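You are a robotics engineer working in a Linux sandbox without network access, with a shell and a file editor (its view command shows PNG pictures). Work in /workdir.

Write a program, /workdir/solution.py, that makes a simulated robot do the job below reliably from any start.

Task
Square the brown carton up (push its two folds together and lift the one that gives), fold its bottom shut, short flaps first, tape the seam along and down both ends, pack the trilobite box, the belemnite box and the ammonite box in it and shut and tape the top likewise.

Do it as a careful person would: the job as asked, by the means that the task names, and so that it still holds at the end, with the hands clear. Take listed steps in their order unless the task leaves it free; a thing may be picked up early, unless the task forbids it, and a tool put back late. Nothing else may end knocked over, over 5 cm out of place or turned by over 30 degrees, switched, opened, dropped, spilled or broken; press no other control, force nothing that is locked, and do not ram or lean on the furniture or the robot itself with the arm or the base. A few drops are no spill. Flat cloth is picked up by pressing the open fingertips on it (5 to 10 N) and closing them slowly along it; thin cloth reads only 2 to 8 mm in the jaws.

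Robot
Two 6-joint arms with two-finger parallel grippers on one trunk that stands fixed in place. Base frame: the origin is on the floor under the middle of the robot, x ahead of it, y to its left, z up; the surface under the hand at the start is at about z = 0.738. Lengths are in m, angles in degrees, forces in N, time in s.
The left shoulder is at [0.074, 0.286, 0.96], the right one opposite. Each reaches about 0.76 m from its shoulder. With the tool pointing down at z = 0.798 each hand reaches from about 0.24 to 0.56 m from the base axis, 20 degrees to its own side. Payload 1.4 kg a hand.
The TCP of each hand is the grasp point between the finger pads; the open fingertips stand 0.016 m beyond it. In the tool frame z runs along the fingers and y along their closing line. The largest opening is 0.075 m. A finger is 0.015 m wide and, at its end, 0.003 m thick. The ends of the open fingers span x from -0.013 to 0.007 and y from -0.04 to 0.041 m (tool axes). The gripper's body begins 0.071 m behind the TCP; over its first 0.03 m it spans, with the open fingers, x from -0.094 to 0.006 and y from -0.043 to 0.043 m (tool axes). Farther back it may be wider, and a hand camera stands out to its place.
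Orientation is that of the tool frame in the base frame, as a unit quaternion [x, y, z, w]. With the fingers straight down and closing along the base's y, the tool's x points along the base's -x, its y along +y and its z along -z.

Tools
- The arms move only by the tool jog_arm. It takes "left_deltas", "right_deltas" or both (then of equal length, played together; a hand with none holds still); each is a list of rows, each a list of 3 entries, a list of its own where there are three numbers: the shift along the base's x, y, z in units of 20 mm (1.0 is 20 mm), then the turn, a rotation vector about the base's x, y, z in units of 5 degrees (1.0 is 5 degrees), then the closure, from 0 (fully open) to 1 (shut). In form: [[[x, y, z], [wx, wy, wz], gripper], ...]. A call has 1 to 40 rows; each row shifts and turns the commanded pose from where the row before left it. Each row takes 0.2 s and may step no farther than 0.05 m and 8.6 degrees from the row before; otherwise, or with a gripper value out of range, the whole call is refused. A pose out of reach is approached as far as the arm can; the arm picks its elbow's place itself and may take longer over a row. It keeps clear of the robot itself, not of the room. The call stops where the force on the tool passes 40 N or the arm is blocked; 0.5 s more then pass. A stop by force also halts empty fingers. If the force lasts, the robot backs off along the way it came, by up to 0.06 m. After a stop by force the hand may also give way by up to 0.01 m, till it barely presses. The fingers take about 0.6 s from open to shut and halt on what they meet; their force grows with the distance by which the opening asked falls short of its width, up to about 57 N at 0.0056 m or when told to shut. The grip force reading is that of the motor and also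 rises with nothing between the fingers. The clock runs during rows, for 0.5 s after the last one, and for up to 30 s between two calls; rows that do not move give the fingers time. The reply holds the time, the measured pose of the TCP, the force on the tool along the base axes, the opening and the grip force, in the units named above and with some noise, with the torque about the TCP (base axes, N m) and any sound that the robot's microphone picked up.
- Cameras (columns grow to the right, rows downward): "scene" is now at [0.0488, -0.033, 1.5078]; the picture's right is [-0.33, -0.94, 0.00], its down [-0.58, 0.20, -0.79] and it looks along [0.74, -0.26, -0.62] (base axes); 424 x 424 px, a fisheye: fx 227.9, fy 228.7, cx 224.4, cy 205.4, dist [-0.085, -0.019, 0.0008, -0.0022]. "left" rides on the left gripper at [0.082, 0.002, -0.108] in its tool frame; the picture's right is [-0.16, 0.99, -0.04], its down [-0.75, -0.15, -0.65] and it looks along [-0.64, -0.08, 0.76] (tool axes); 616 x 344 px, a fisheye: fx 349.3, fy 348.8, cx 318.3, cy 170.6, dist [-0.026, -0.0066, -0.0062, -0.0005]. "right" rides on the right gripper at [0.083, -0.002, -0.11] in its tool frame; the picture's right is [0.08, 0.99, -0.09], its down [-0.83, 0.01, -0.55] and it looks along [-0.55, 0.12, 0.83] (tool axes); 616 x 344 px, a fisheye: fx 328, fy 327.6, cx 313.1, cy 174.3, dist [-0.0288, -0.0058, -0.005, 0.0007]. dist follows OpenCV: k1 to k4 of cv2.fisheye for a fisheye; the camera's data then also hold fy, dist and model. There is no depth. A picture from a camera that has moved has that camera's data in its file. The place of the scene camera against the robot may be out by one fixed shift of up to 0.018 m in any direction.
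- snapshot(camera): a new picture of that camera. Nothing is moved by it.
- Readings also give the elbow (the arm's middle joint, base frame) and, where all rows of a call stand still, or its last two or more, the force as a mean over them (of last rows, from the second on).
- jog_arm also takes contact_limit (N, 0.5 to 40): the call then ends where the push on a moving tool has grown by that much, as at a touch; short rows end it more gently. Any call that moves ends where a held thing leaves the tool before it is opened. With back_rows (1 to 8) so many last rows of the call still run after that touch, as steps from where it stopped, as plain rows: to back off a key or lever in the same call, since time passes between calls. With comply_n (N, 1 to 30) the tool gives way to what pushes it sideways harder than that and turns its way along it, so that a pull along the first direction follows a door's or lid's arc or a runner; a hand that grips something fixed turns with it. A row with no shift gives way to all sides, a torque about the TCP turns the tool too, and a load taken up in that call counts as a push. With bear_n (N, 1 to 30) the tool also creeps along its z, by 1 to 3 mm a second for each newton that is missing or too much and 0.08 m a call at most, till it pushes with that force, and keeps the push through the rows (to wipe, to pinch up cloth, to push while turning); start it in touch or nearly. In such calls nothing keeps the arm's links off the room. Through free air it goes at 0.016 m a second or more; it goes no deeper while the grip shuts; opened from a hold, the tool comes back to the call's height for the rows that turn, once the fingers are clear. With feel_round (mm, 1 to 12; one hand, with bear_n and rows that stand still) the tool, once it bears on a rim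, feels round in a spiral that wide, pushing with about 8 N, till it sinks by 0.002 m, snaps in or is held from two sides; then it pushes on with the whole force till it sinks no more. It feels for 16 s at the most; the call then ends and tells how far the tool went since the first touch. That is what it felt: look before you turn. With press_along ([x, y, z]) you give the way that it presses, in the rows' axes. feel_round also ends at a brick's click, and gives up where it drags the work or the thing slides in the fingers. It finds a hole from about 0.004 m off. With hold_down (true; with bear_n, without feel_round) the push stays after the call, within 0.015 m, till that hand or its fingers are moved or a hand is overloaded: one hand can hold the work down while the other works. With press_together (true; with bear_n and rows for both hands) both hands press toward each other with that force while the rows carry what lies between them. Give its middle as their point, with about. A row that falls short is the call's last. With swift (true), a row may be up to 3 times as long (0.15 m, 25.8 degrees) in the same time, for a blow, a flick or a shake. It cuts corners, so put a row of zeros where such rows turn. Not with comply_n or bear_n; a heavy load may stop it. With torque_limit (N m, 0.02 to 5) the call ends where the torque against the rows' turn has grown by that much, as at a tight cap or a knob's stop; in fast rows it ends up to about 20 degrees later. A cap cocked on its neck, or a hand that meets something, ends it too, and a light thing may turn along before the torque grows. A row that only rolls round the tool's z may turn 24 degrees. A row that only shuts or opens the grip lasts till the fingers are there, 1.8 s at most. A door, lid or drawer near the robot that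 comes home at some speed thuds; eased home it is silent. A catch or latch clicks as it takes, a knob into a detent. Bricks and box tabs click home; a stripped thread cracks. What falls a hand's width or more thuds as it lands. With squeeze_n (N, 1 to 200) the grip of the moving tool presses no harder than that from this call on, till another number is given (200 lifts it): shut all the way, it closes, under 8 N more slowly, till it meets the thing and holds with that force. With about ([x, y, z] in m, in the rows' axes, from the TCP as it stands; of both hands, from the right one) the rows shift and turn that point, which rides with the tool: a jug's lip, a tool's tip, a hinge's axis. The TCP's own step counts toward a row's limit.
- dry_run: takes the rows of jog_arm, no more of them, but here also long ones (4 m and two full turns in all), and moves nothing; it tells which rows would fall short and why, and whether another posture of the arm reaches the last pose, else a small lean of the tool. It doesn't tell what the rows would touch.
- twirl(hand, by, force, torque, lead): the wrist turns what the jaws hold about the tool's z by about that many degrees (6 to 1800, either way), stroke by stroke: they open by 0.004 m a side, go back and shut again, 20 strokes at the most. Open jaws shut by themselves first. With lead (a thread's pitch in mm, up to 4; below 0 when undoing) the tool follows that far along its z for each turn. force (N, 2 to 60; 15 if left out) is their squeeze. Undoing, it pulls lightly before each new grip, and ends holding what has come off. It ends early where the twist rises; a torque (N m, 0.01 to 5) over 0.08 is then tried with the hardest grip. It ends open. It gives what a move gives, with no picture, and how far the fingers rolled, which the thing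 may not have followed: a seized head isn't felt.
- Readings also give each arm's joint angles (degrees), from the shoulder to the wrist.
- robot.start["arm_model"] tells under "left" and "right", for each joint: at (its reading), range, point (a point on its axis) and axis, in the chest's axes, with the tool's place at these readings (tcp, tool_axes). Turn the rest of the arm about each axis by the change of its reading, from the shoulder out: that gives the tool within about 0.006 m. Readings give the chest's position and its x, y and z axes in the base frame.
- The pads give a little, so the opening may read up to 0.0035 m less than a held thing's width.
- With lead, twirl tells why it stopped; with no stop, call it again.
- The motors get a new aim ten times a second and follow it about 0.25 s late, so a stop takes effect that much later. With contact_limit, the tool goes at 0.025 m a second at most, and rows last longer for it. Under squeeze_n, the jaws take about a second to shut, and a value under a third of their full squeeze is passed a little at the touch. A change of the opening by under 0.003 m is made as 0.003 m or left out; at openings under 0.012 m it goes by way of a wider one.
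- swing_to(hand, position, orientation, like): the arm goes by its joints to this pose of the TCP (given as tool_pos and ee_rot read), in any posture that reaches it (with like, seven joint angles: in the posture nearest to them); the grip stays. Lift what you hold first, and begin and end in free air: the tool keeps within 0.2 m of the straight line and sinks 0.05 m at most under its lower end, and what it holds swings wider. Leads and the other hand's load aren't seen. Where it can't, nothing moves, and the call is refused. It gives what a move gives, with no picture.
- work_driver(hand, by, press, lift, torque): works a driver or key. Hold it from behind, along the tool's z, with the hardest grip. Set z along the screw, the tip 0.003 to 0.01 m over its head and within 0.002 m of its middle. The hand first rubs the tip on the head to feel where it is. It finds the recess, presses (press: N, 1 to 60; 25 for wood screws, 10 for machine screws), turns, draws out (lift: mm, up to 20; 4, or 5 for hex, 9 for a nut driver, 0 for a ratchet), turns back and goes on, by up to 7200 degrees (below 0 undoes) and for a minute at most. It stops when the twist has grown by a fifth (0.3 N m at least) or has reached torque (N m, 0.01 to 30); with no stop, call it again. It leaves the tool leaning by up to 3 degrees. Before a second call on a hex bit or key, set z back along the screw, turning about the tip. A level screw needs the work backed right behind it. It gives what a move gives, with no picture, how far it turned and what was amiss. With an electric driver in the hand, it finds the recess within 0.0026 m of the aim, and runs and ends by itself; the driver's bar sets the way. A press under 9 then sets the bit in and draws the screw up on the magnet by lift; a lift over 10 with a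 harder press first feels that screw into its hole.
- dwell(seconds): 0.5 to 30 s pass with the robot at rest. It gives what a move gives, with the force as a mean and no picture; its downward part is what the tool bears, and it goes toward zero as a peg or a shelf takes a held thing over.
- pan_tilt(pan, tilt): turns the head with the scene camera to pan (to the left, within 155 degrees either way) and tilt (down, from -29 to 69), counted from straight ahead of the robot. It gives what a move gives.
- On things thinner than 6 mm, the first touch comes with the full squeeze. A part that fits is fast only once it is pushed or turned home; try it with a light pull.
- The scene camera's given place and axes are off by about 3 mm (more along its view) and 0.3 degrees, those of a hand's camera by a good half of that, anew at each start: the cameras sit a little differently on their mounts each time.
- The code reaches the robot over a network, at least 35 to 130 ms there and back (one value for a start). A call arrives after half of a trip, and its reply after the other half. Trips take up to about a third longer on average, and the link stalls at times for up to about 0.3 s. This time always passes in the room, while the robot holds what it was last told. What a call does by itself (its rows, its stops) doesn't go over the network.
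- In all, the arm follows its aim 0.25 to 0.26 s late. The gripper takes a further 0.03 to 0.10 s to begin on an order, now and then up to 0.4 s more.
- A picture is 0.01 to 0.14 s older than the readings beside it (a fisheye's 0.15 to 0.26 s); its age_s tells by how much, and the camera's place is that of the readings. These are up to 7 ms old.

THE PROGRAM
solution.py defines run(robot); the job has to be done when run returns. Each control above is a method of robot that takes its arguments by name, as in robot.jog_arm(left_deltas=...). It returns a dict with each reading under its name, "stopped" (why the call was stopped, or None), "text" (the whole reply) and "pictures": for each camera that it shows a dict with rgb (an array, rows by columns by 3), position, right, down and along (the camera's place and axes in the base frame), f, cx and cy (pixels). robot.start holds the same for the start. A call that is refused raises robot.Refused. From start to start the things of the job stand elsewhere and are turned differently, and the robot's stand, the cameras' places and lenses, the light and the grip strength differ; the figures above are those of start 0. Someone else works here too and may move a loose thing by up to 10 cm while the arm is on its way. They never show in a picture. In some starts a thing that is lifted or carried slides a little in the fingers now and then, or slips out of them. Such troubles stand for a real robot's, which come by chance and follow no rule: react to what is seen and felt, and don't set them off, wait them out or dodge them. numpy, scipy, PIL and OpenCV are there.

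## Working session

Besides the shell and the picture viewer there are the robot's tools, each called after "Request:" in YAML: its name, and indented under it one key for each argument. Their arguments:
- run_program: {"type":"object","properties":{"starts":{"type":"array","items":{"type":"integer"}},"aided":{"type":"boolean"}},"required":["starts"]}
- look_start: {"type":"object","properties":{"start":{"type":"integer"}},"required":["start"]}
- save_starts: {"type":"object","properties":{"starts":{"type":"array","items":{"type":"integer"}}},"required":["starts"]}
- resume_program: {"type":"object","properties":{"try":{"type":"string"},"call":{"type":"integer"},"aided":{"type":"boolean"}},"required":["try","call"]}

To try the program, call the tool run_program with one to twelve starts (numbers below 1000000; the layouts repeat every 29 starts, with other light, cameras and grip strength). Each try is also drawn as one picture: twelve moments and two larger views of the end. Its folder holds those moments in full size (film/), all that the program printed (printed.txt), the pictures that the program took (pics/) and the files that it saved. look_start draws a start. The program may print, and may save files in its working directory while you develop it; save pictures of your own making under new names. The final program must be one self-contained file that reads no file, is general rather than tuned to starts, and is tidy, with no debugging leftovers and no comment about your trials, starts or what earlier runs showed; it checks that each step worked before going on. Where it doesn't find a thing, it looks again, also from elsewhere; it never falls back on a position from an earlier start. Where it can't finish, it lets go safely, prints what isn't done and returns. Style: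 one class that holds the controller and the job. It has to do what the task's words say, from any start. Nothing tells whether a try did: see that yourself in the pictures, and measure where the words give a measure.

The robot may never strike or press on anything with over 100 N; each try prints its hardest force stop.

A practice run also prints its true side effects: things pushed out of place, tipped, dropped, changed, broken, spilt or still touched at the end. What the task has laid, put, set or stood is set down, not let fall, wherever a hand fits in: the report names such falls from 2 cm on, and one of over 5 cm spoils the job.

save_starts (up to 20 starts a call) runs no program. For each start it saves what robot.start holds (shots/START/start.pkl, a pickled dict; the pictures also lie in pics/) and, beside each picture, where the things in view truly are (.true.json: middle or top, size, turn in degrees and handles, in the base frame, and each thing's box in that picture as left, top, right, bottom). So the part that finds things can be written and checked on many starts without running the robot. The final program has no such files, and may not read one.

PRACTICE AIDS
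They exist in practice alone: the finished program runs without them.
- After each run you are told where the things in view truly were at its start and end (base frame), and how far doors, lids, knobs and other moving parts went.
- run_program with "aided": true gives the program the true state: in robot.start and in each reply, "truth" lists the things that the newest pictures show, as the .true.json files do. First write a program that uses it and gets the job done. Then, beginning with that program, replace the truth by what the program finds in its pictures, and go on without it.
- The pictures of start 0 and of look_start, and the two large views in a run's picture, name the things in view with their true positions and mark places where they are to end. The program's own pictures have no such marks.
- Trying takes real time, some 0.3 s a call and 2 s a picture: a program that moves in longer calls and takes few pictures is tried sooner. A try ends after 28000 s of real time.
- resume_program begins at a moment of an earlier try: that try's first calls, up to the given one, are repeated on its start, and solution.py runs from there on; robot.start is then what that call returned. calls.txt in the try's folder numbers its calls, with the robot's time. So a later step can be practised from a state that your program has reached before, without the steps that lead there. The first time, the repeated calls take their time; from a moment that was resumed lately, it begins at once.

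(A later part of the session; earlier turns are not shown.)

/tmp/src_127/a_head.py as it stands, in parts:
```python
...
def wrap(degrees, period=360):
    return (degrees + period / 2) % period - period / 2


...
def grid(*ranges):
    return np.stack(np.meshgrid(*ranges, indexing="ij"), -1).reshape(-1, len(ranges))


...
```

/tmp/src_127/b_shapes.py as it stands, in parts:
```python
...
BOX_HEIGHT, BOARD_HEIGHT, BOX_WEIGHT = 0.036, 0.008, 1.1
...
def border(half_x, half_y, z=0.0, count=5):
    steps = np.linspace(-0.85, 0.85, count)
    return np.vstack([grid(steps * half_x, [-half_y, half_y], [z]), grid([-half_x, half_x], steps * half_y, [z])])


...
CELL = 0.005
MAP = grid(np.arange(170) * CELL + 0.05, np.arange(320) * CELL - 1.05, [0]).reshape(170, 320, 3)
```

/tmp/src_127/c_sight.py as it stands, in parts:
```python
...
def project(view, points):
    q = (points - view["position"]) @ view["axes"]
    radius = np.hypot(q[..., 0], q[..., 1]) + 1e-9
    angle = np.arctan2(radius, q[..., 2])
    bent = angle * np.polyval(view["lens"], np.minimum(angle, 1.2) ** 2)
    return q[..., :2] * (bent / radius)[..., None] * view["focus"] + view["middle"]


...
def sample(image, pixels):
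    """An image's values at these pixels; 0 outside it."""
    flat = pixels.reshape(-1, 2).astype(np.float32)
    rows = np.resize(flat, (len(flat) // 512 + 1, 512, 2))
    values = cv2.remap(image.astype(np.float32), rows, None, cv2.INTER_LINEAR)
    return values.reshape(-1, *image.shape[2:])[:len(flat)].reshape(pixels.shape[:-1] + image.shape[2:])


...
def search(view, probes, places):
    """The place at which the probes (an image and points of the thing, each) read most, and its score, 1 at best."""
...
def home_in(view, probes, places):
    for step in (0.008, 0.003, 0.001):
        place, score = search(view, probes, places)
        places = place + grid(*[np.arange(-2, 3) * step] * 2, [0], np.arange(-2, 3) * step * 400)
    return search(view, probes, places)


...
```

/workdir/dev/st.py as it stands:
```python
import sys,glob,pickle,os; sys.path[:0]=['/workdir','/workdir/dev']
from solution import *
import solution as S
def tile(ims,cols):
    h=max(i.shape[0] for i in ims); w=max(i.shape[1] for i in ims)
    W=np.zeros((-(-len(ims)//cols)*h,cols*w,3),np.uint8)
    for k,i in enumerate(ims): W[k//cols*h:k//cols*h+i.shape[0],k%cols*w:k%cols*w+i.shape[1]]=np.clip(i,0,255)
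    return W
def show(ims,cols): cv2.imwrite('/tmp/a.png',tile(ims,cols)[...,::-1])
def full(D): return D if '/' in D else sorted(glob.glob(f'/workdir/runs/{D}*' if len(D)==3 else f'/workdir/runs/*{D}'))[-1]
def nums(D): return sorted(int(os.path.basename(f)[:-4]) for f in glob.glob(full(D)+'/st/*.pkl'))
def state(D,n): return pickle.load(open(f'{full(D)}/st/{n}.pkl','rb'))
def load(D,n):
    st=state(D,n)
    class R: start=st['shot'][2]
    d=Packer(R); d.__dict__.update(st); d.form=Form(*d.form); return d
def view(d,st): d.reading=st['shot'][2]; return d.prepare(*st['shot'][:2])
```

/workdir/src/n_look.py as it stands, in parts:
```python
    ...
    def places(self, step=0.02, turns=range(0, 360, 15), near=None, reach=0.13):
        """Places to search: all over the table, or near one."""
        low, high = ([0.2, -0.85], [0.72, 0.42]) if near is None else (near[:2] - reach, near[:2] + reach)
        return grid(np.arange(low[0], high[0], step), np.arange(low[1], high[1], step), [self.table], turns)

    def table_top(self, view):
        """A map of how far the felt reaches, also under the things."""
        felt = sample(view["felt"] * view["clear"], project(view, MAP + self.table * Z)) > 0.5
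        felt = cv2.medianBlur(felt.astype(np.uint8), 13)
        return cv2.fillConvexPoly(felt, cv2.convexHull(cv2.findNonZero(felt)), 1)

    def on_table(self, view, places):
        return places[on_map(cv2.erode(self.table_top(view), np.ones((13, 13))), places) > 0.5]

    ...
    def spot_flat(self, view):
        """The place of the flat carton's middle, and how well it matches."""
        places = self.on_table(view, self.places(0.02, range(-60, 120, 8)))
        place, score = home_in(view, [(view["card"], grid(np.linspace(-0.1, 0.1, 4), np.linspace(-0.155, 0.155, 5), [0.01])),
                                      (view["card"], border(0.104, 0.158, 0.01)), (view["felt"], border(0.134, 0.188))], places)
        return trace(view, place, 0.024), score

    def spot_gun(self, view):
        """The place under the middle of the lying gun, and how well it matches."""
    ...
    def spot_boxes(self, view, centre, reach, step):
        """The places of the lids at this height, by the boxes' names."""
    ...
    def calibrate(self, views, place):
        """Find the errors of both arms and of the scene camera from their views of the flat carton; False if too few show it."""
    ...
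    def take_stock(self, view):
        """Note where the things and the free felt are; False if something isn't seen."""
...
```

View /tmp/a.png

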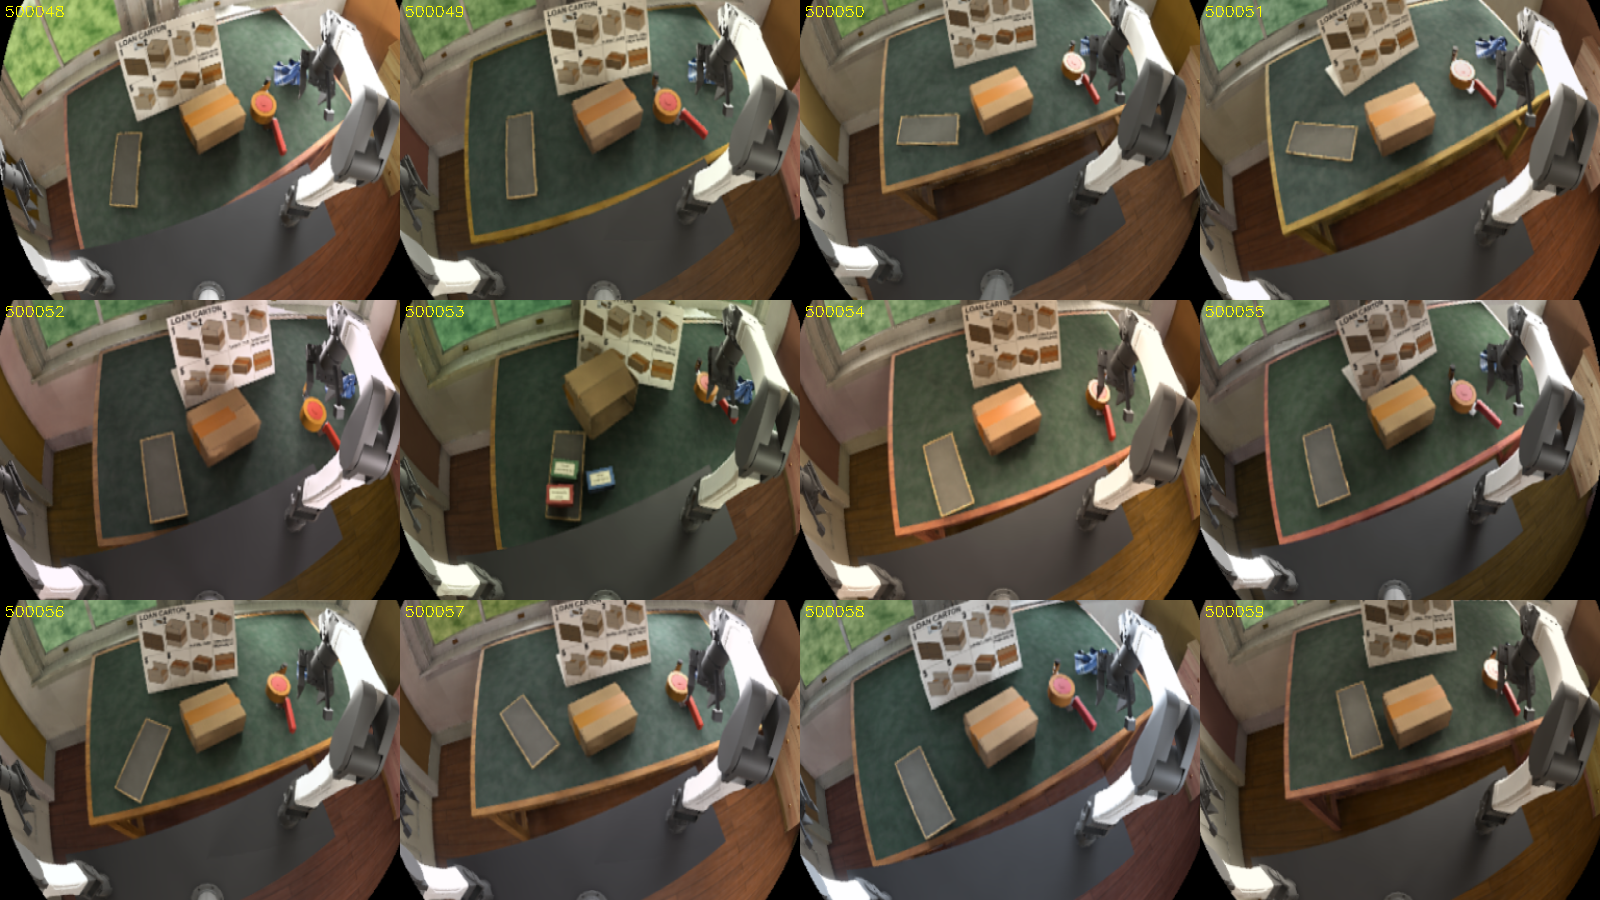

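```bash
cd /workdir; sed -i "s/norm=dict(\*\*{'7is_openF':1}/norm=dict(**{'8is_openF':1,'8shows_bottomF':1}/; s/int(m\[1\])>25 and step!='7'/int(m[1])>25 and step not in '78'/" dev/sum; sed -n 1,55p src/c_sight.py | grep -n "^def" ; grep -n "^def trace" -A62 src/c_sight.py; dev/py dev/pic.py 130_start500053 3 6 9 12 15 19 22 25 28
```

```text
2:def view_of(picture):
9:def project(view, points):
17:def ground(view, pixels, z):
27:def sample(image, pixels):
35:def on_map(image, points):
39:def spread(image, size):
43:def ramp(value, low, high):
47:def silhouette(view, boxes, corner=0, zoom=1, shape=None):
126:def trace(view, near, reach):
127-    """The place, near this one, where the flat carton's outline best follows steps from bright to dark."""
128-    points, normals = flat_outline()
129-    light = np.dstack([np.log(cv2.blur(view["rgb"][..., 0] + 8, (3, 3))), view["clear"]])
130-    for step in (0.008, 0.0035):
131-        span, reach = np.arange(-reach, reach + 0.001, step), 0.0105
132-        places = near + grid(span, span, [0], np.arange(-2, 3) * step * 300)
133-        inner, outer = (sample(light, project(view, at_all(places, points + side * normals))) for side in (-step, step))
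134-        near = least(places, (inner[..., 1] * outer[..., 1] * (0.3 - ramp(inner[..., 0] - outer[..., 0], 0.1, 0.6))).sum(1))
135-    return near
136-
137-
138-def edge_pixels(view, points, normals, reach):
139-    """Where a bright face gives way to dark near these points of its outline, the way out there, and which show it."""
140-    pixels = project(view, points)
141-    out = unit(project(view, points + 0.002 * normals) - pixels)
142-    offsets = np.arange(-reach - 4, reach + 4.1, 0.5)
143-    lines = pixels[:, None] + offsets[:, None] * out[:, None]
144-    light, clear = sample(cv2.GaussianBlur(view["rgb"][..., 0], (0, 0), 0.6), lines), sample(view["clear"], lines)
145-    light = np.maximum(light, 0.55 * light[:, :4].mean(1, keepdims=True))
146-    drop = (light[:, 4:-12] - light[:, 12:-4]) * clear[:, 14:-2] * np.linspace(1, 0.5, len(offsets) - 16)
147-    around = drop.argmax(1)[:, None] + np.arange(2, 15)
148-    profile = np.take_along_axis(light, around, 1)
149-    slope = np.maximum(-np.diff(profile), 0) ** 2 + 1e-6
150-    found = pixels + out * ((offsets[around[:, 1:]] - 0.25) * slope).sum(1, keepdims=True) / slope.sum(1, keepdims=True)
151-    return found, out, (np.take_along_axis(clear, around, 1).min(1) > 0.99) & (profile[:, -1] < 0.7 * profile[:, 0])
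152-
153-
154-def resect(view, place, shown):
155-    """The camera's pose from the flat carton that lies at a place and seems to lie at another, and how firmly that fixes it."""
156-    points, normals = flat_outline()
157-    points, normals, turn = at(place, points), normals @ frame(place)[1].T, rot("z", place[3] - shown[3])
158-    position, axes = place[:3] + turn @ (view["position"] - shown[:3]), turn @ view["axes"]
159-
160-    def moved(by):
161-        return dict(view, position=position + by[:3] / 1000, axes=turn_by(by[3:6]) @ axes)
162-
163-    def misfit(by):
164-        off = ((project(moved(by), points[seen]) - pixels[seen]) * out[seen]).sum(1) + by[6]
165-        return np.r_[by / [30, 30, 30, 5, 5, 5, 0.5], off / (1 + (4 * off / reach) ** 2) ** 0.4]
166-
167-    change = np.zeros(7)
168-    for reach in (3, 2) if view["camera"] == "scene" else (14, 10, 6, 3, 2):
169-        pixels, out, seen = edge_pixels(moved(change), points, normals, reach)
170-        result = least_squares(misfit, change, max_nfev=15)
171-        change = result.x
172-    if (np.abs(result.fun[7:]) < 0.5).sum() < max(35, 0.85 * seen.sum()):
173-        return None
174-    doubt = np.linalg.inv(result.jac.T @ result.jac)[:6, :6] + np.diag([1.2] * 3 + [0.25] * 3) ** 2
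175-    return moved(change)["position"], moved(change)["axes"], np.linalg.inv(np.linalg.cholesky(doubt))
176-
177-
178-def labels(view, centre, reach, step):
179-    """The white labels that lie at the height of this centre and near it: each one's place and the tint of its frame."""
180-    span = np.arange(-reach, reach, step)
181-    pixels = project(view, centre + grid(span, span, [0])).reshape(len(span), -1, 2)
182-    light = sample(view["rgb"].min(-1), pixels)
183-    closing = np.ones((int(0.007 / step) | 1,) * 2)
184-    white = cv2.morphologyEx(light, cv2.MORPH_CLOSE, closing)
185-    white = cv2.morphologyEx(white, cv2.MORPH_OPEN, cv2.getStructuringElement(cv2.MORPH_ELLIPSE, (int(0.012 / step) | 1,) * 2))
186-    white = (white > 0.76 * spread(white, int(0.024 / step) | 1)) & (white > 90)
187-    found = []
188-    for contour in cv2.findContours(white.astype(np.uint8), cv2.RETR_LIST, cv2.CHAIN_APPROX_NONE)[0]:
v003_scene.png /v006_left.png /v009_left.png /v012_left.png /v015_left.png v019_right.png v022_right.png v025_right.png v028_right.png 
```

View /tmp/a.png

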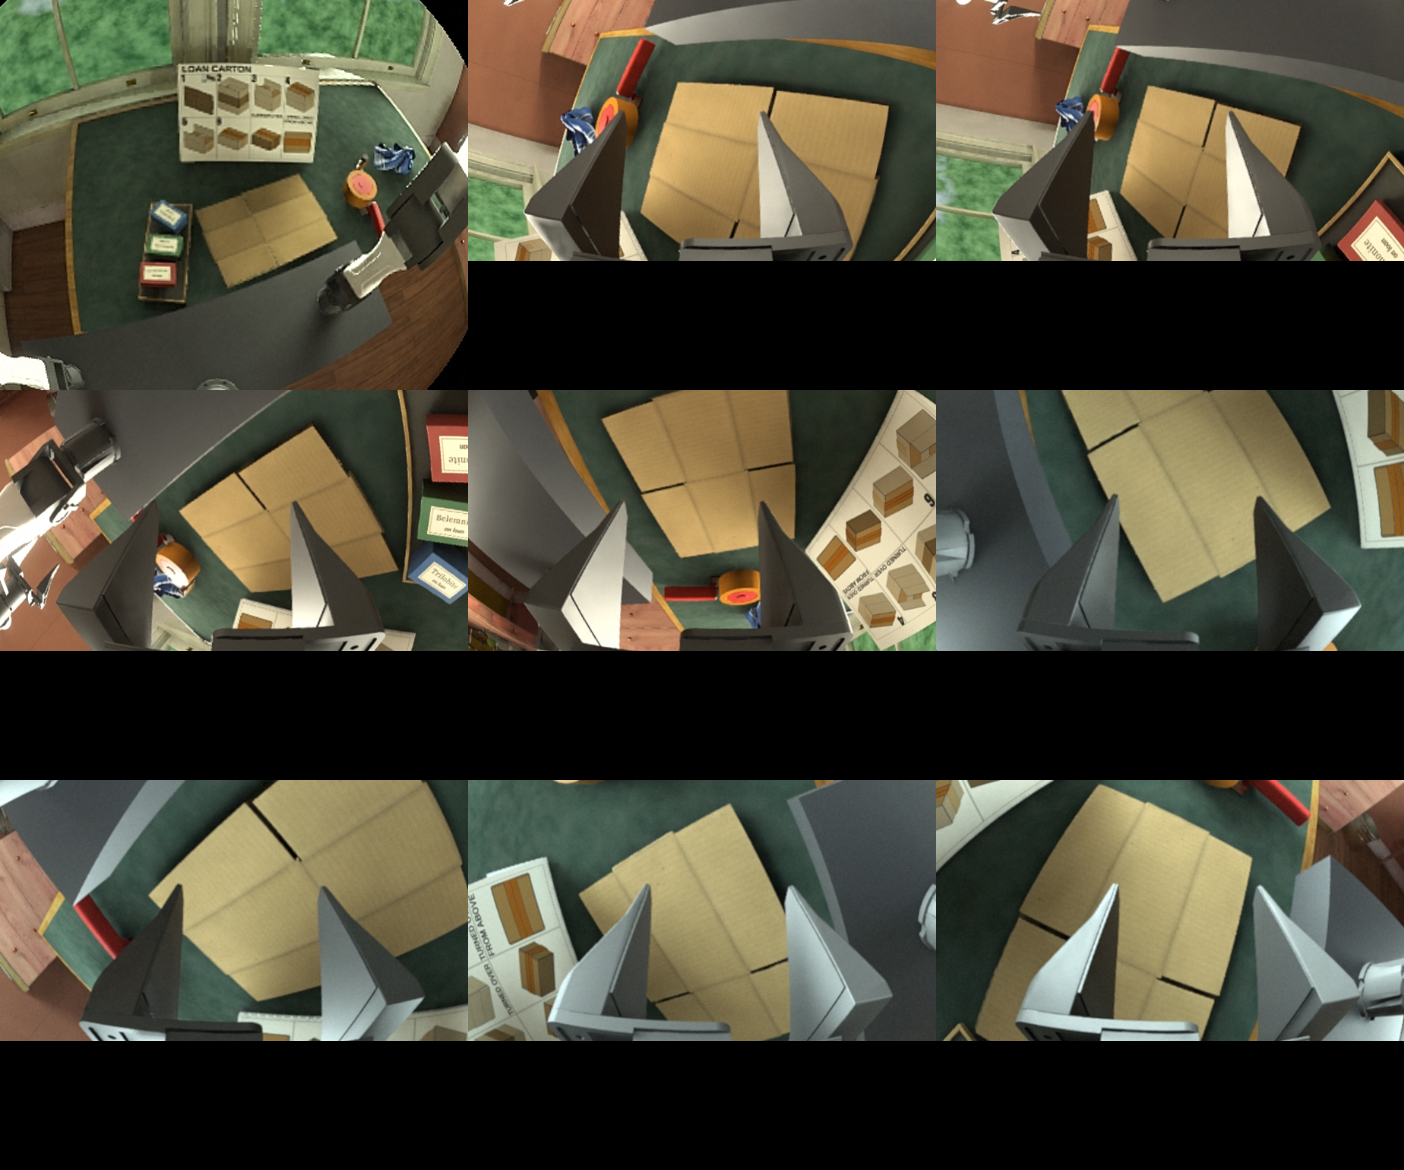

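```bash
cd /workdir; cat > dev/resurvey.py <<'E'
from st import *
np.set_printoptions(linewidth=200,precision=3,suppress=True)
D=sys.argv[1]; N=nums(D); sc=[n for n in N if state(D,n)['shot'][0]=='scene' and 'survey' in state(D,n)['shot'][3]]
print(sc)
for n in [sc[int(i)] for i in sys.argv[2:]]:
    d=load(D,n); v=view(d,state(D,n))
    def stock():
        print(' flat',*d.spot_flat(v),'gun',*d.spot_gun(v),list(d.spot_boxes(v, np.array([0.45, 0.0, d.table + BOARD_HEIGHT + BOX_HEIGHT]), 0.45, 0.0015)),d.take_stock(v),d.brown)
    print(n); stock(); V=[v]
    for m in N[N.index(n)+1:]:
        st=state(D,m)
        if st['shot'][0]=='scene': break
        V.append(view(d,st))
    if len(V)>1:
        place=d.carton; print(' cal',d.calibrate(V,place),d.carton,d.sight,d.offset,d.shift); stock()
E
dev/py dev/resurvey.py 130_start500053 0 1 2 -1; grep -n "^def home_in" -B22 -A12 src/c_sight.py
```

```text
[3, 32, 67, 108, 163, 192, 227, 268, 323]
3
 flat [ 0.277 -0.352  0.74  92.7  ] 0.5859849 gun [  0.283  -0.616   0.74  -17.325] 0.8040861 ['trilobite', 'belemnite', 'ammonite'] True 0.23644698
 cal False [ 0.263 -0.259  0.773 90.594] [ 0. -0.  0.] {'left': array([-0.43 ,  0.43 ,  0.043, -0.105,  0.103,  1.625]), 'right': array([0., 0., 0., 0., 0., 0.])} {'left': array([ 0.003, -0.001,  0.005]), 'right': array([0.003, 0.   , 0.004])}
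 flat [ 0.312 -0.281  0.773  2.15 ] 0.8490908 gun [  0.27   -0.586   0.773 -19.9  ] 0.78999364 ['trilobite', 'belemnite', 'ammonite'] True 0.5907617
32
 flat [ 0.278 -0.353  0.74  93.2  ] 0.5893044 gun [  0.281  -0.613   0.74  -17.4  ] 0.68330395 ['trilobite', 'belemnite', 'ammonite'] True 0.2545889
 cal False [ 0.278 -0.353  0.74  93.2  ] [0. 0. 0.] {'left': array([0., 0., 0., 0., 0., 0.]), 'right': array([0., 0., 0., 0., 0., 0.])} {'left': array([0.003, 0.   , 0.004]), 'right': array([0.003, 0.   , 0.004])}
 flat [ 0.278 -0.353  0.74  93.2  ] 0.5892952 gun [  0.281  -0.613   0.74  -17.4  ] 0.6833037 ['trilobite', 'belemnite', 'ammonite'] True 0.25449282
67
 flat [ 0.279 -0.353  0.74  93.2  ] 0.58638954 gun [  0.282  -0.612   0.74  -18.55 ] 0.68351793 ['trilobite', 'belemnite', 'ammonite'] True 0.3029778
 cal False [ 0.279 -0.353  0.74  93.2  ] [0. 0. 0.] {'left': array([0., 0., 0., 0., 0., 0.]), 'right': array([0., 0., 0., 0., 0., 0.])} {'left': array([0.003, 0.   , 0.004]), 'right': array([0.003, 0.   , 0.004])}
 flat [ 0.279 -0.353  0.74  93.2  ] 0.58638954 gun [  0.282  -0.612   0.74  -18.55 ] 0.68351793 ['trilobite', 'belemnite', 'ammonite'] True 0.3029778
323
 flat [ 0.323 -0.291  0.74   2.5  ] 0.8939667 gun [  0.284  -0.613   0.74  -21.2  ] 0.77435637 ['trilobite', 'belemnite', 'ammonite'] True 0.5914907
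 cal True [ 0.323 -0.282  0.743  1.641] [ 0.001  0.008 -0.001] {'left': array([ 0.097, -0.85 ,  0.081, -0.258, -0.404,  2.901]), 'right': array([-0.04 , -0.619,  0.57 , -3.885,  2.085, -0.494])} {'left': array([0.003, 0.005, 0.002]), 'right': array([-0.011,  0.005,  0.005])}
 flat [ 0.322 -0.282  0.743  1.45 ] 0.8895249 gun [  0.282  -0.604   0.743 -17.6  ] 0.77521574 ['trilobite', 'belemnite', 'ammonite'] True 0.5860076
73-        off = tint - cv2.blur(tint * weight, (31, 31)) / (cv2.blur(weight, (31, 31)) + 0.1)
74-    view["card"] = spread(ramp(tint[..., 0] - tint[..., 2], 0.6 * brown, 0.75 * brown),
75-                          3) * ramp(warmth / np.maximum(spread(warmth, 3), 5), 0.15, 0.85)
76-    view["red"] = ramp(np.log(rgb[..., 0] * rgb[..., 1:].min(-1) / rgb[..., 1] ** 2), 0.08, 0.24)
77-    view["glare"] = ramp(rgb.min(-1), 195, 225)
78-
79-
80-def paint(tint, name):
81-    """How much each pixel has the colour of a box, from 0 to 1."""
82-    mix, *limits = PAINTS[name]
83-    return ramp(cv2.GaussianBlur(tint @ mix, (0, 0), 1), *limits)
84-
85-
86-def search(view, probes, places):
87-    """The place at which the probes (an image and points of the thing, each) read most, and its score, 1 at best."""
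88-    readings = [sample(np.dstack([(2 * image - 1) * view["clear"], view["clear"]]), project(view, at_all(places, points))).mean(1)
89-                for image, points in probes]
90-    readings = np.array([reading[:, 0] / (0.15 + 0.85 * reading[:, 1]) for reading in readings])
91-    scores = (readings.mean(0) + readings.min(0)) / 2
92-    return places[scores.argmax()], scores.max()
93-
94-
95:def home_in(view, probes, places):
96-    for step in (0.008, 0.003, 0.001):
97-        place, score = search(view, probes, places)
98-        places = place + grid(*[np.arange(-2, 3) * step] * 2, [0], np.arange(-2, 3) * step * 400)
99-    return search(view, probes, places)
100-
101-
102-def fit(view, weights, shape, start, steps):
103-    """The parameters whose shape covers most weight, and the share that this is of all the weight around it."""
104-    cols, rows, width, height = cv2.boundingRect(spread(silhouette(view, shape(start)), 81).astype(np.uint8))
105-    if not width:
106-        return start, 0.0
107-    window = cv2.resize(weights[rows:rows + height, cols:cols + width].astype(np.float32), None, fx=3, fy=3)
```

```bash
cd /workdir; cat > /tmp/v.py <<'E'
from st import *
np.set_printoptions(linewidth=200,precision=3,suppress=True)
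D='130_start500053'; d=load(D,3); v=view(d,state(D,3))
P=[(v["card"], grid(np.linspace(-0.1, 0.1, 4), np.linspace(-0.155, 0.155, 5), [0.01])),(v["card"], border(0.104, 0.158, 0.01)), (v["felt"], border(0.134, 0.188))]
for p in ([.323,-.291,.74,2.5],[.32,-.29,.74,4],[.277,-.352,.74,92.7]):
    print(p,[search(v,[q],np.array([p]))[1] for q in P],len(d.on_table(v,np.array([p]))))
T=d.table_top(v); print(T.shape,CELL,MAP[0,0],MAP[-1,-1])
felt = sample(v["felt"] * v["clear"], project(v, MAP + d.table * Z))
g=lambda a:np.dstack([a*255]*3)
show([v['rgb']*(.5+.5*v['clear'][...,None]),np.dstack([v['card'],v['felt'],v['red']])*255,cv2.resize(np.dstack([T,felt,felt])[::-1,::-1]*255.,None,fx=1.2,fy=1.2)],3)
E
dev/py /tmp/v.py
```

```text
[0.323, -0.291, 0.74, 2.5] [np.float32(1.0), np.float32(1.0), np.float32(0.53420436)] 1
[0.32, -0.29, 0.74, 4] [np.float32(0.9956585), np.float32(0.99377596), np.float32(0.16373514)] 1
[0.277, -0.352, 0.74, 92.7] [np.float32(0.7931874), np.float32(0.85176736), np.float32(0.4252816)] 1
(170, 320) 0.005 [ 0.05 -1.05  0.  ] [0.895 0.545 0.   ]
```

View /tmp/a.png

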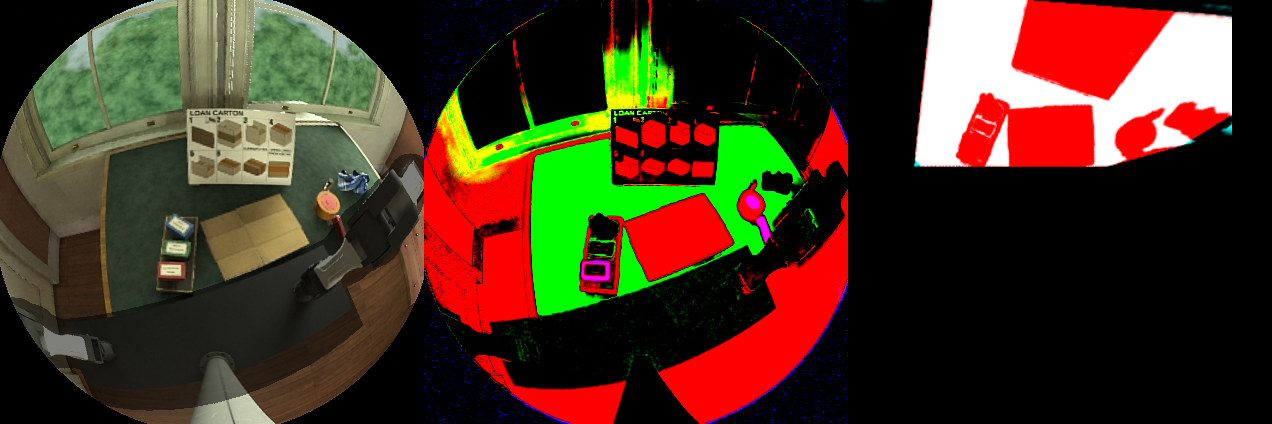

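```bash
cd /workdir; cat > /tmp/v.py <<'E'
from st import *
from multiprocessing import Pool
np.set_printoptions(linewidth=200,precision=2,suppress=True)
def one(D):
    try:
        N=nums(D)
        if not N or N[0]!=3: return
        d=load(D,3); v=view(d,state(D,3))
    except Exception as e: return
    P=[(v["card"], grid(np.linspace(-0.1, 0.1, 4), np.linspace(-0.155, 0.155, 5), [0.01])),(v["card"], border(0.104, 0.158, 0.01)), (v["felt"], border(0.134, 0.188))]
    out=[]
    for Q in (P,P[:2]+[((v["felt"]+1-v["card"])/2,P[2][1])]):
        R=[home_in(v,Q,d.on_table(v,d.places(.02,range(t,t+45,9)))) for t in range(-63,110,45)]
        R.sort(key=lambda r:-r[1]); b=R[0]
        other=max([r[1] for r in R if abs(wrap(r[0][3]-b[0][3],180))>15]+[-1])
        out+=[b[1],other,b[0][3]]
    return D[14:],np.array(out)
if __name__=='__main__':
    R=[r for r in Pool(2).map(one,sorted(glob.glob('/workdir/runs/*_start*'))) if r]
    print(len(R))
    for k in (0,3):
        R.sort(key=lambda r:r[1][k]-r[1][k+1])
        for r in R[:5]: print(k,*r)
        print('min best',min(r[1][k] for r in R))
E
time dev/py /tmp/v.py
```

```text
122
0 130_start500056 [  0.59   0.55  -9.     0.61   0.55 -10.2 ]
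0 078_start2039 [ 0.62  0.52 -9.    0.64  0.52 -9.8 ]
0 081_start2039 [ 0.62  0.52 -9.    0.64  0.52 -9.8 ]
0 123_start500027 [  0.62   0.49 -10.2    0.64   0.52 -10.2 ]
0 106_start2909 [ 0.59  0.44 -9.4   0.61  0.44 -9.4 ]
min best 0.5879477262496948
3 130_start500056 [  0.59   0.55  -9.     0.61   0.55 -10.2 ]
3 078_start2039 [ 0.62  0.52 -9.    0.64  0.52 -9.8 ]
3 081_start2039 [ 0.62  0.52 -9.    0.64  0.52 -9.8 ]
3 123_start500027 [  0.62   0.49 -10.2    0.64   0.52 -10.2 ]
3 106_start2909 [ 0.59  0.44 -9.4   0.61  0.44 -9.4 ]
min best 0.6069406867027283
real	0m29.665s
user	0m44.637s
sys	0m6.431s
```

```bash
cd /workdir; dev/lr 130_start500053 455 660 | grep -E "^==|^!|note|seen|STOP|heard|jaws<pick" | cut -c1-150 | grep -v "plan_\|note hub" | head -70
```

```text
463 t856 jaws<pick_up r [368,-703,771] e[2,-1,1] w22 NEAR {'r:gun': -36}
 seen [399,-272] 28 moved 2 q0.90 
 seen [400,-272] 28 moved 2 q0.84 
472 t875 roll<tape_wall r [448,-371,873] e[-7,3,-4] F[-3,6,1] w22 heard:rip
 seen [400,-272] 28 moved 0 q0.84 
474 t877 roll<tape_wall r [448,-371,898] e[-7,3,-3] F[-3,6,0] w22 heard:rip
 seen [400,-272] 28 moved 1 q0.89 
 seen [398,-270] 28 moved 3 q0.91 
489 t894 roll<tape_top r [403,-258,932] e[17,5,11] F[-3,-1,-7] w22 heard:snap
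! lay_strip False 1.0s
 note [0.698,0.682,0.599,0.592,0.605,0.59,0.104,0.198,0.296,0.407,0.572,0.771,0.789,1.118,1.232,1.115,0.686]
510 t940 jaws<pick_up r [369,-708,771] e[0,0,0] w22 NEAR {'r:gun': -36}
 seen [399,-272] 28 moved 2 q0.91 
 seen [399,-271] 28 moved 0 q0.84 
519 t958 roll<tape_wall r [448,-367,875] e[-5,7,-2] F[-4,5,1] w22 heard:rip
 seen [398,-271] 28 moved 1 q0.85 
521 t961 roll<tape_wall r [448,-368,898] e[-5,6,-3] F[-4,5,1] w22 heard:rip
 seen [399,-271] 27 moved 1 q0.91 
529 t971 roll<tape_top r [403,-263,935] e[14,0,13] F[-1,1,-10] w22 heard:snap
! lay_strip False 0.8s
 note [0.892,0.561,0.554,0.573,0.597,0.191,0.69,0.11,0.348,0.608,0.754,0.724,0.788,1.364,1.309,1.095,1.182]
550 t1017 jaws<pick_up r [362,-703,768] e[0,2,-2] w22 NEAR {'r:gun': -36}
 seen [400,-270] 28 moved 1 q0.92 
 seen [400,-270] 28 moved 0 q0.85 
560 t1036 roll<tape_wall r [450,-366,878] e[-3,7,0] F[-3,6,0] w22 heard:rip
 seen [400,-270] 28 moved 1 q0.86 
562 t1039 roll<tape_wall r [449,-367,900] e[-4,6,-2] F[-4,6,1] w22 heard:rip
 seen [400,-269] 28 moved 0 q0.90 
570 t1049 roll<tape_top r [404,-259,935] e[13,1,13] F[-1,1,-10] w22 heard:snap
! lay_strip False 0.9s
 note [0.998,0.577,0.555,0.557,0.585,0.062,0.541,0.202,0.352,0.604,0.605,0.731,0.73,1.559,1.886]
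== 6 taping the bottom from the other end call 585
 seen [421,-264] -154 moved 22 q0.96 
 seen [437,-284] -105 moved 42 q0.91 
 seen [437,-284] -105 moved 0 q0.91 
 seen [373,-243] -41 moved 32 q0.96 
 seen [371,-242] -41 moved 3 q0.97 
 seen [411,-274] 8 moved 12 q0.95 
 seen [415,-275] 9 moved 5 q0.96 
615 t1144 jaws<pick_up r [362,-703,771] e[1,0,0] w22 NEAR {'r:gun': -36}
 seen [424,-275] 6 moved 10 q0.94 
 seen [430,-268] 10 moved 10 q0.90 
 seen [432,-265] 12 moved 4 q0.89 
 seen [434,-263] 13 moved 4 q0.89 
 seen [435,-260] 14 moved 3 q0.87 
! lay_strip False 1.3s
 note [0.374,0.705,0.711,0.67,0.703,0.583,0.772,0.831,0.934,1.06,1.223,1.222,1.333]
== 7 tipping the carton over call 660
```

```bash
cd /workdir; dev/lr 130_start500053 394 455 | cut -c1-130 | grep -v "jaws\|rest"; dev/py dev/pic.py 130_start500053 405 420 437 450 466 497; sed -n 1,140p src/p_tape.py
```

```text
396 t731 travel<stand_up r [255,-233,884] e[-5,-5,-2] w42 
 seen [400,-265] -19 moved 12 q0.73 
398 t732 stand_up<<genexpr> r [299,-235,893] e[-4,-3,0] w42 
400 t738 stand_up<<genexpr> r [310,-298,980] e[-2,-1,0] w3 
401 t745 stand_up<<genexpr> r [453,-242,962] e[-1,3,0] w3 
403 t747 stand_up<<genexpr> r [455,-247,998] e[-1,0,-1] w30 
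 seen [395,-273] 25 moved 6 q0.96 
! is_open True 
== 4 folding the bottom call 406
! plan_short z[0.26,-0.5,-0.83]x[0.24,-0.8,0.56] 
408 t756 travel<press_short r [280,-454,991] e[-1,1,1] 
409 t761 travel<press_short r [446,-389,1001] e[-1,3,-3] 
 seen [396,-273] 25 moved 1 q0.96 
411 t763 press_short r [439,-367,978] e[-1,2,-2] 
412 t766 press_short r [409,-299,919] e[-5,3,-8] F[0,0,-4] 
 seen [398,-273] 25 moved 2 q0.95 
414 t768 press_short r [412,-316,878] e[-6,-1,-10] F[-1,2,-3] 
 seen [396,-272] 24 moved 2 q0.95 
416 t770 release_short r [425,-330,1009] e[2,0,3] 
 seen [399,-276] 24 moved 5 q0.96 
! plan_short z[-0.07,0.57,-0.82]x[-0.39,0.74,0.55] 
419 t778 travel<press_short r [340,-163,1001] e[0,-3,-4] 
 seen [399,-276] 24 moved 0 q0.95 
421 t780 press_short r [347,-183,978] e[-1,-1,-2] 
422 t783 press_short r [374,-250,923] e[-3,-2,-4] F[0,0,-4] 
 seen [399,-275] 26 moved 2 q0.95 
424 t784 press_short r [367,-237,886] e[-4,-1,-3] F[0,0,-5] 
 seen [399,-276] 26 moved 1 q0.94 
! plan_long 1 
426 t789 travel<crease_long l [404,-131,958] e[-5,1,-8] w41 
 seen [399,-275] 25 moved 1 q0.94 
428 t791 crease_long<shut_far l [428,-172,968] e[-1,0,2] w41 
430 t797 bend_long<crease_long l [390,-188,945] e[-3,2,-6] F[3,-4,-9] w3 
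431 t799 shut_far r [384,-266,985] e[0,-3,2] 
432 t803 travel<shut_far r [448,-317,988] e[0,1,-1] 
433 t806 bend_long<shut_far l [377,-196,921] e[1,2,-3] F[0,0,-6] w3 
434 t808 shut_far r [440,-318,921] e[-8,0,0] F[1,1,-6] 
435 t810 bend_long<shut_far l [378,-196,922] e[2,2,-2] w3 
437 t812 shut_far l [356,-154,914] e[0,2,-7] w13 
438 t813 shut_far r [438,-318,906] e[-10,1,-3] F[1,1,-10] 
 seen [401,-274] 26 moved 2 q0.95 
! plan_long 16 
440 t816 travel<crease_long l [282,-192,969] e[1,-1,4] w41 
 seen [401,-274] 26 moved 0 q0.89 
442 t818 crease_long l [301,-231,965] e[0,2,0] w41 
444 t824 bend_long<crease_long l [336,-213,946] e[-1,2,-5] F[0,0,-8] w3 
445 t827 bend_long l [355,-206,916] e[-1,0,-1] F[0,1,-5] w3 
446 t829 bend_long l [335,-215,953] e[1,1,-1] F[0,-1,-1] w3 
448 t832 fold_flaps<work l [316,-173,950] e[1,2,-3] w20 
449 t835 travel<hold_flaps l [355,-232,994] e[-4,1,-1] w45 
 seen [398,-271] 28 moved 5 q0.95 
451 t838 hold_flaps l [364,-225,932] e[-4,0,5] F[3,-1,-5] w45 
452 t840 hold_flaps l [354,-230,910] e[-18,-7,1] F[3,1,-21] w45 
453 t841 fold_flaps<work r [446,-315,912] e[-2,3,3] 
454 t842 fold_flaps<work r [462,-337,970] e[4,-1,2] 
== 5 taping the bottom from one end call 455
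v405_scene.png v420_scene.png v439_scene.png v450_scene.png v467_scene.png v501_right.png 
    # ------------------------------------------------------------------ flaps

    def on_flap(self, face, angle, radius=FLAP, out=CARD):
        return at(self.carton, flap_point(self.form.rim, self.form.skew, face, angle, radius, out))

    def outward(self, face):
        return frame(self.carton)[1] @ wall(face, self.form.skew)[1]

    def set_flaps(self, **angles):
        self.set_carton(self.carton, flaps=tuple(angles.get(face, angle) for face, angle in zip(FACES, self.form.flaps)))

    def plan_short(self, face):
        """The axes with which the right fingers' backs lie on a short flap, so flat that they don't wedge the carton away."""
        sways = grid(range(-30, 31, 5), range(-40, 41, 5))
        axes = rot("z", heading(-self.outward(face)) + sways[:, 0]) @ rot("y", -17) @ rot("x", sways[:, 1]) @ rot("y", -129)
        ease = np.min([self.ease("right", p, axes, CORNER, carton=self.obstacles["carton"][2:4])
                       for p in (self.on_short(face, 0) + 0.03 * Z, self.on_short(face, 106, 0.052))], 0)
        return least(axes, np.abs(sways).sum(1) / 100 - ease)

    def on_short(self, face, angle, radius=FLAP):
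        return self.on_flap(face, angle, radius) + 0.008 * (face == "left") * self.outward("near")

    def press_short(self, face):
        """Press on a short flap's edge, bend it in past level and hold it there."""
        for _ in range(5):
            self.shove(self.spot, 0.03 if face == "left" else 0.05)
            self.rest("left", out=10)
            axes, first, self.closure["right"] = self.plan_short(face), self.form.flaps[face == "right"], 1.0
            self.travel({"right": (self.on_short(face, first) + 0.033 * Z, axes)}, BACK)
            if self.track() > 0.015:
                continue
            normal = self.outward(face)
            self.move("right", (self.on_short(face, first) + 0.003 * normal + 0.008 * Z, axes), point=BACK, step=0.012)
            self.move("right",
                      *[(self.on_short(face, angle), axes, -10 * Z - 2 * normal) for angle in (8, 15, 22) if angle > first],
                      *[(self.on_short(face, angle), axes, -4.5 / np.sin(np.radians(angle)) * Z) for angle in range(30, 73, 7)],
                      point=BACK)
            self.set_flaps(**{face: 65})
            self.track()
            radius = np.clip(np.linalg.norm((self.aimed("right", CORNER)[0] - self.on_flap(face, 0, 0)) @ np.c_[normal, Z]),
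                             0.044, 0.056)
            self.move("right", *[(self.on_short(face, angle, radius), axes, -5.5 * Z) for angle in range(80, 109, 7)],
                      point=CORNER)
            if self.miss("right", CORNER)[2] > 0.004:
                self.nudge("right", TCP, -9 * Z, CORNER)
            self.set_flaps(**{"right": 90, face: 90})
            if self.track() < 0.025 and self.miss("right", CORNER)[2] < 0.01:
                return
            self.release_short(face, 35)
        raise Trouble(f"the {face} flap doesn't fold")

    def release_short(self, face, rest):
        """Let a short flap spring back to about this angle."""
        axes = self.aim["right"][1]
        self.move("right", *[(self.on_short(face, angle, 0.05), axes) for angle in (95, 80, 65, 50)],
                  (self.on_short(face, 50, 0.05) + 0.07 * Z, axes), point=CORNER)
        self.set_flaps(**{"right": 60, face: rest})
        self.track()

    def long_pose(self, face, angle, lean, depth=0.016):
        """The fingertips' place and the axes of a hand that holds a long flap by its left edge."""
        along, up = frame(self.carton)[1][:, 1], unit(self.on_flap(face, angle) - self.on_flap(face, angle, 0))
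        return (self.on_flap(face, angle, 0.06, CARD / 2) + (LONG / 2 - 0.004 - depth) * along,
                np.c_[-up, np.cross(along, up), -along] @ rot("y", lean))

    def plan_long(self, face):
        leans, far = np.arange(-20, 31, 3), face == "far"
        ease = np.min([self.ease("left", *self.long_pose(face, angle, leans, depth), carton=self.obstacles["carton"][2:2 + far],
                                 other=far and angle < 50 and self.aim["right"])
                       for angle, depth in ((0, -0.03), (0, 0.016), (38, -0.03), (38, 0.016), (55, 0.016), (70, 0.016))], 0)
        return least(leans, np.abs(leans - 15) / 150 - np.minimum(ease, 0.5 + ease / 4))

    def bend_long(self, face, lean, force, *angles):
        self.move("left", *[(*self.long_pose(face, angle, lean), -force * Z) for angle in angles], turn=4)
        self.set_flaps(**{face: angles[-1]})

    def crease_long(self, face):
        """Take a long flap by its left edge and bend it in half way; return the hand's lean."""
        for first in self.form.flaps[2 + (face == "far")] * np.array([1, 1, 0.5, 1, 0]):
            lean, self.closure["left"] = self.plan_long(face), 0.45
            self.travel({"left": self.long_pose(face, first, lean, -0.03)})
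            if self.track() > 0.015:
                continue
            self.move("left", self.long_pose(face, first, lean, -0.01), self.long_pose(face, first, lean), step=0.012)
            self.jaws("left", 0, squeeze_n=40)
            self.bend_long(face, lean, 8, *np.linspace(first, 42, 4))
            if self.width("left") > 0.0015:
                return lean
            self.jaws("left", 0.04)
            self.move("left", self.long_pose(face, 30, lean, -0.03))
            self.set_flaps(**{face: first})
        raise Trouble(f"the {face} flap doesn't fold")

    def shut_far(self):
        """Bend the far flap over the short ones with the left hand, and let the right hand take it over."""
        for _ in range(3):
            lean = self.crease_long("far")
            self.nudge("right", 0.095 * Z + 0.03 * self.outward("right"), point=CORNER, step=0.018)
            press = at(self.carton, 0.026, -0.06, self.form.rim + CARD)
            axes = self.stance("right", [press, press + 0.08 * Z], frame(self.carton)[1] @ squeeze_axes(1, 0, -20, 28, 20),
                               carton=placed(self.carton, standing_carton(self.form.rim, [90, 90, 50, 90], 0)[2:3]))[0]
            self.travel({"right": (press + 0.08 * Z, axes)})
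            self.bend_long("far", lean, 5, 54, 66, 80, 74)
            self.move("right", (press + 0.025 * Z, axes), (press + 0.012 * Z, axes, -5 * Z), step=0.012)
            self.bend_long("far", lean, 0, 74)
            self.jaws("left", 0.013)
            self.move("left", self.long_pose("far", 76, lean, -0.03), step=0.012)
            self.move("right", (press, axes, -9 * Z))
            self.set_flaps(far=90)
            if self.track() < 0.02 and abs(self.miss("right")[2]) < 0.009:
                return
            self.nudge("right", 0.02 * Z)
            self.set_flaps(far=35)
        raise Trouble("the far flap can't be held shut")

    def hold_flaps(self):
        """Press both long flaps shut with the open fingers of the left hand."""
        def seam(x, z):
            return at(self.carton, x, 0.055, self.form.rim + z)

        near, far = self.form.flaps[2:]
        aside, above = -0.02 * (near < 90 <= far), 0.02 + FLAP * np.cos(np.radians(near))
        for force in (18, 18, 15, 15, 12):
            axes = self.stance("left", [seam(0, 0.004), seam(aside, above)],
                               frame(self.carton)[1] @ squeeze_axes(-1, 10, 0, 52, -90),
                               carton=[], opening=OPENING)[0]
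            self.closure["left"] = 0.4 * (far == 90)
            self.travel({"left": (seam(aside, above + 0.015), axes)})
            if self.track() > 0.015:
                continue
            self.move("left", (seam(aside, 0.55 * above), axes),
                      (seam(aside / 4, 0.3 * above), axes, 70 * aside * self.outward("near") - 3 * Z), step=0.01)
            self.closure["left"] = 0.4
            pressed = self.move("left", (seam(0, 0.004), axes, -8 * Z), (seam(0, 0.004), axes, -force * Z), step=0.008)
            if pressed and abs(self.miss("left")[2] + 0.006) < 0.012:
                return self.set_flaps(near=90, far=90)
            self.move("left", (seam(0, above), axes))
        raise Trouble("the long flaps can't be held shut")
```

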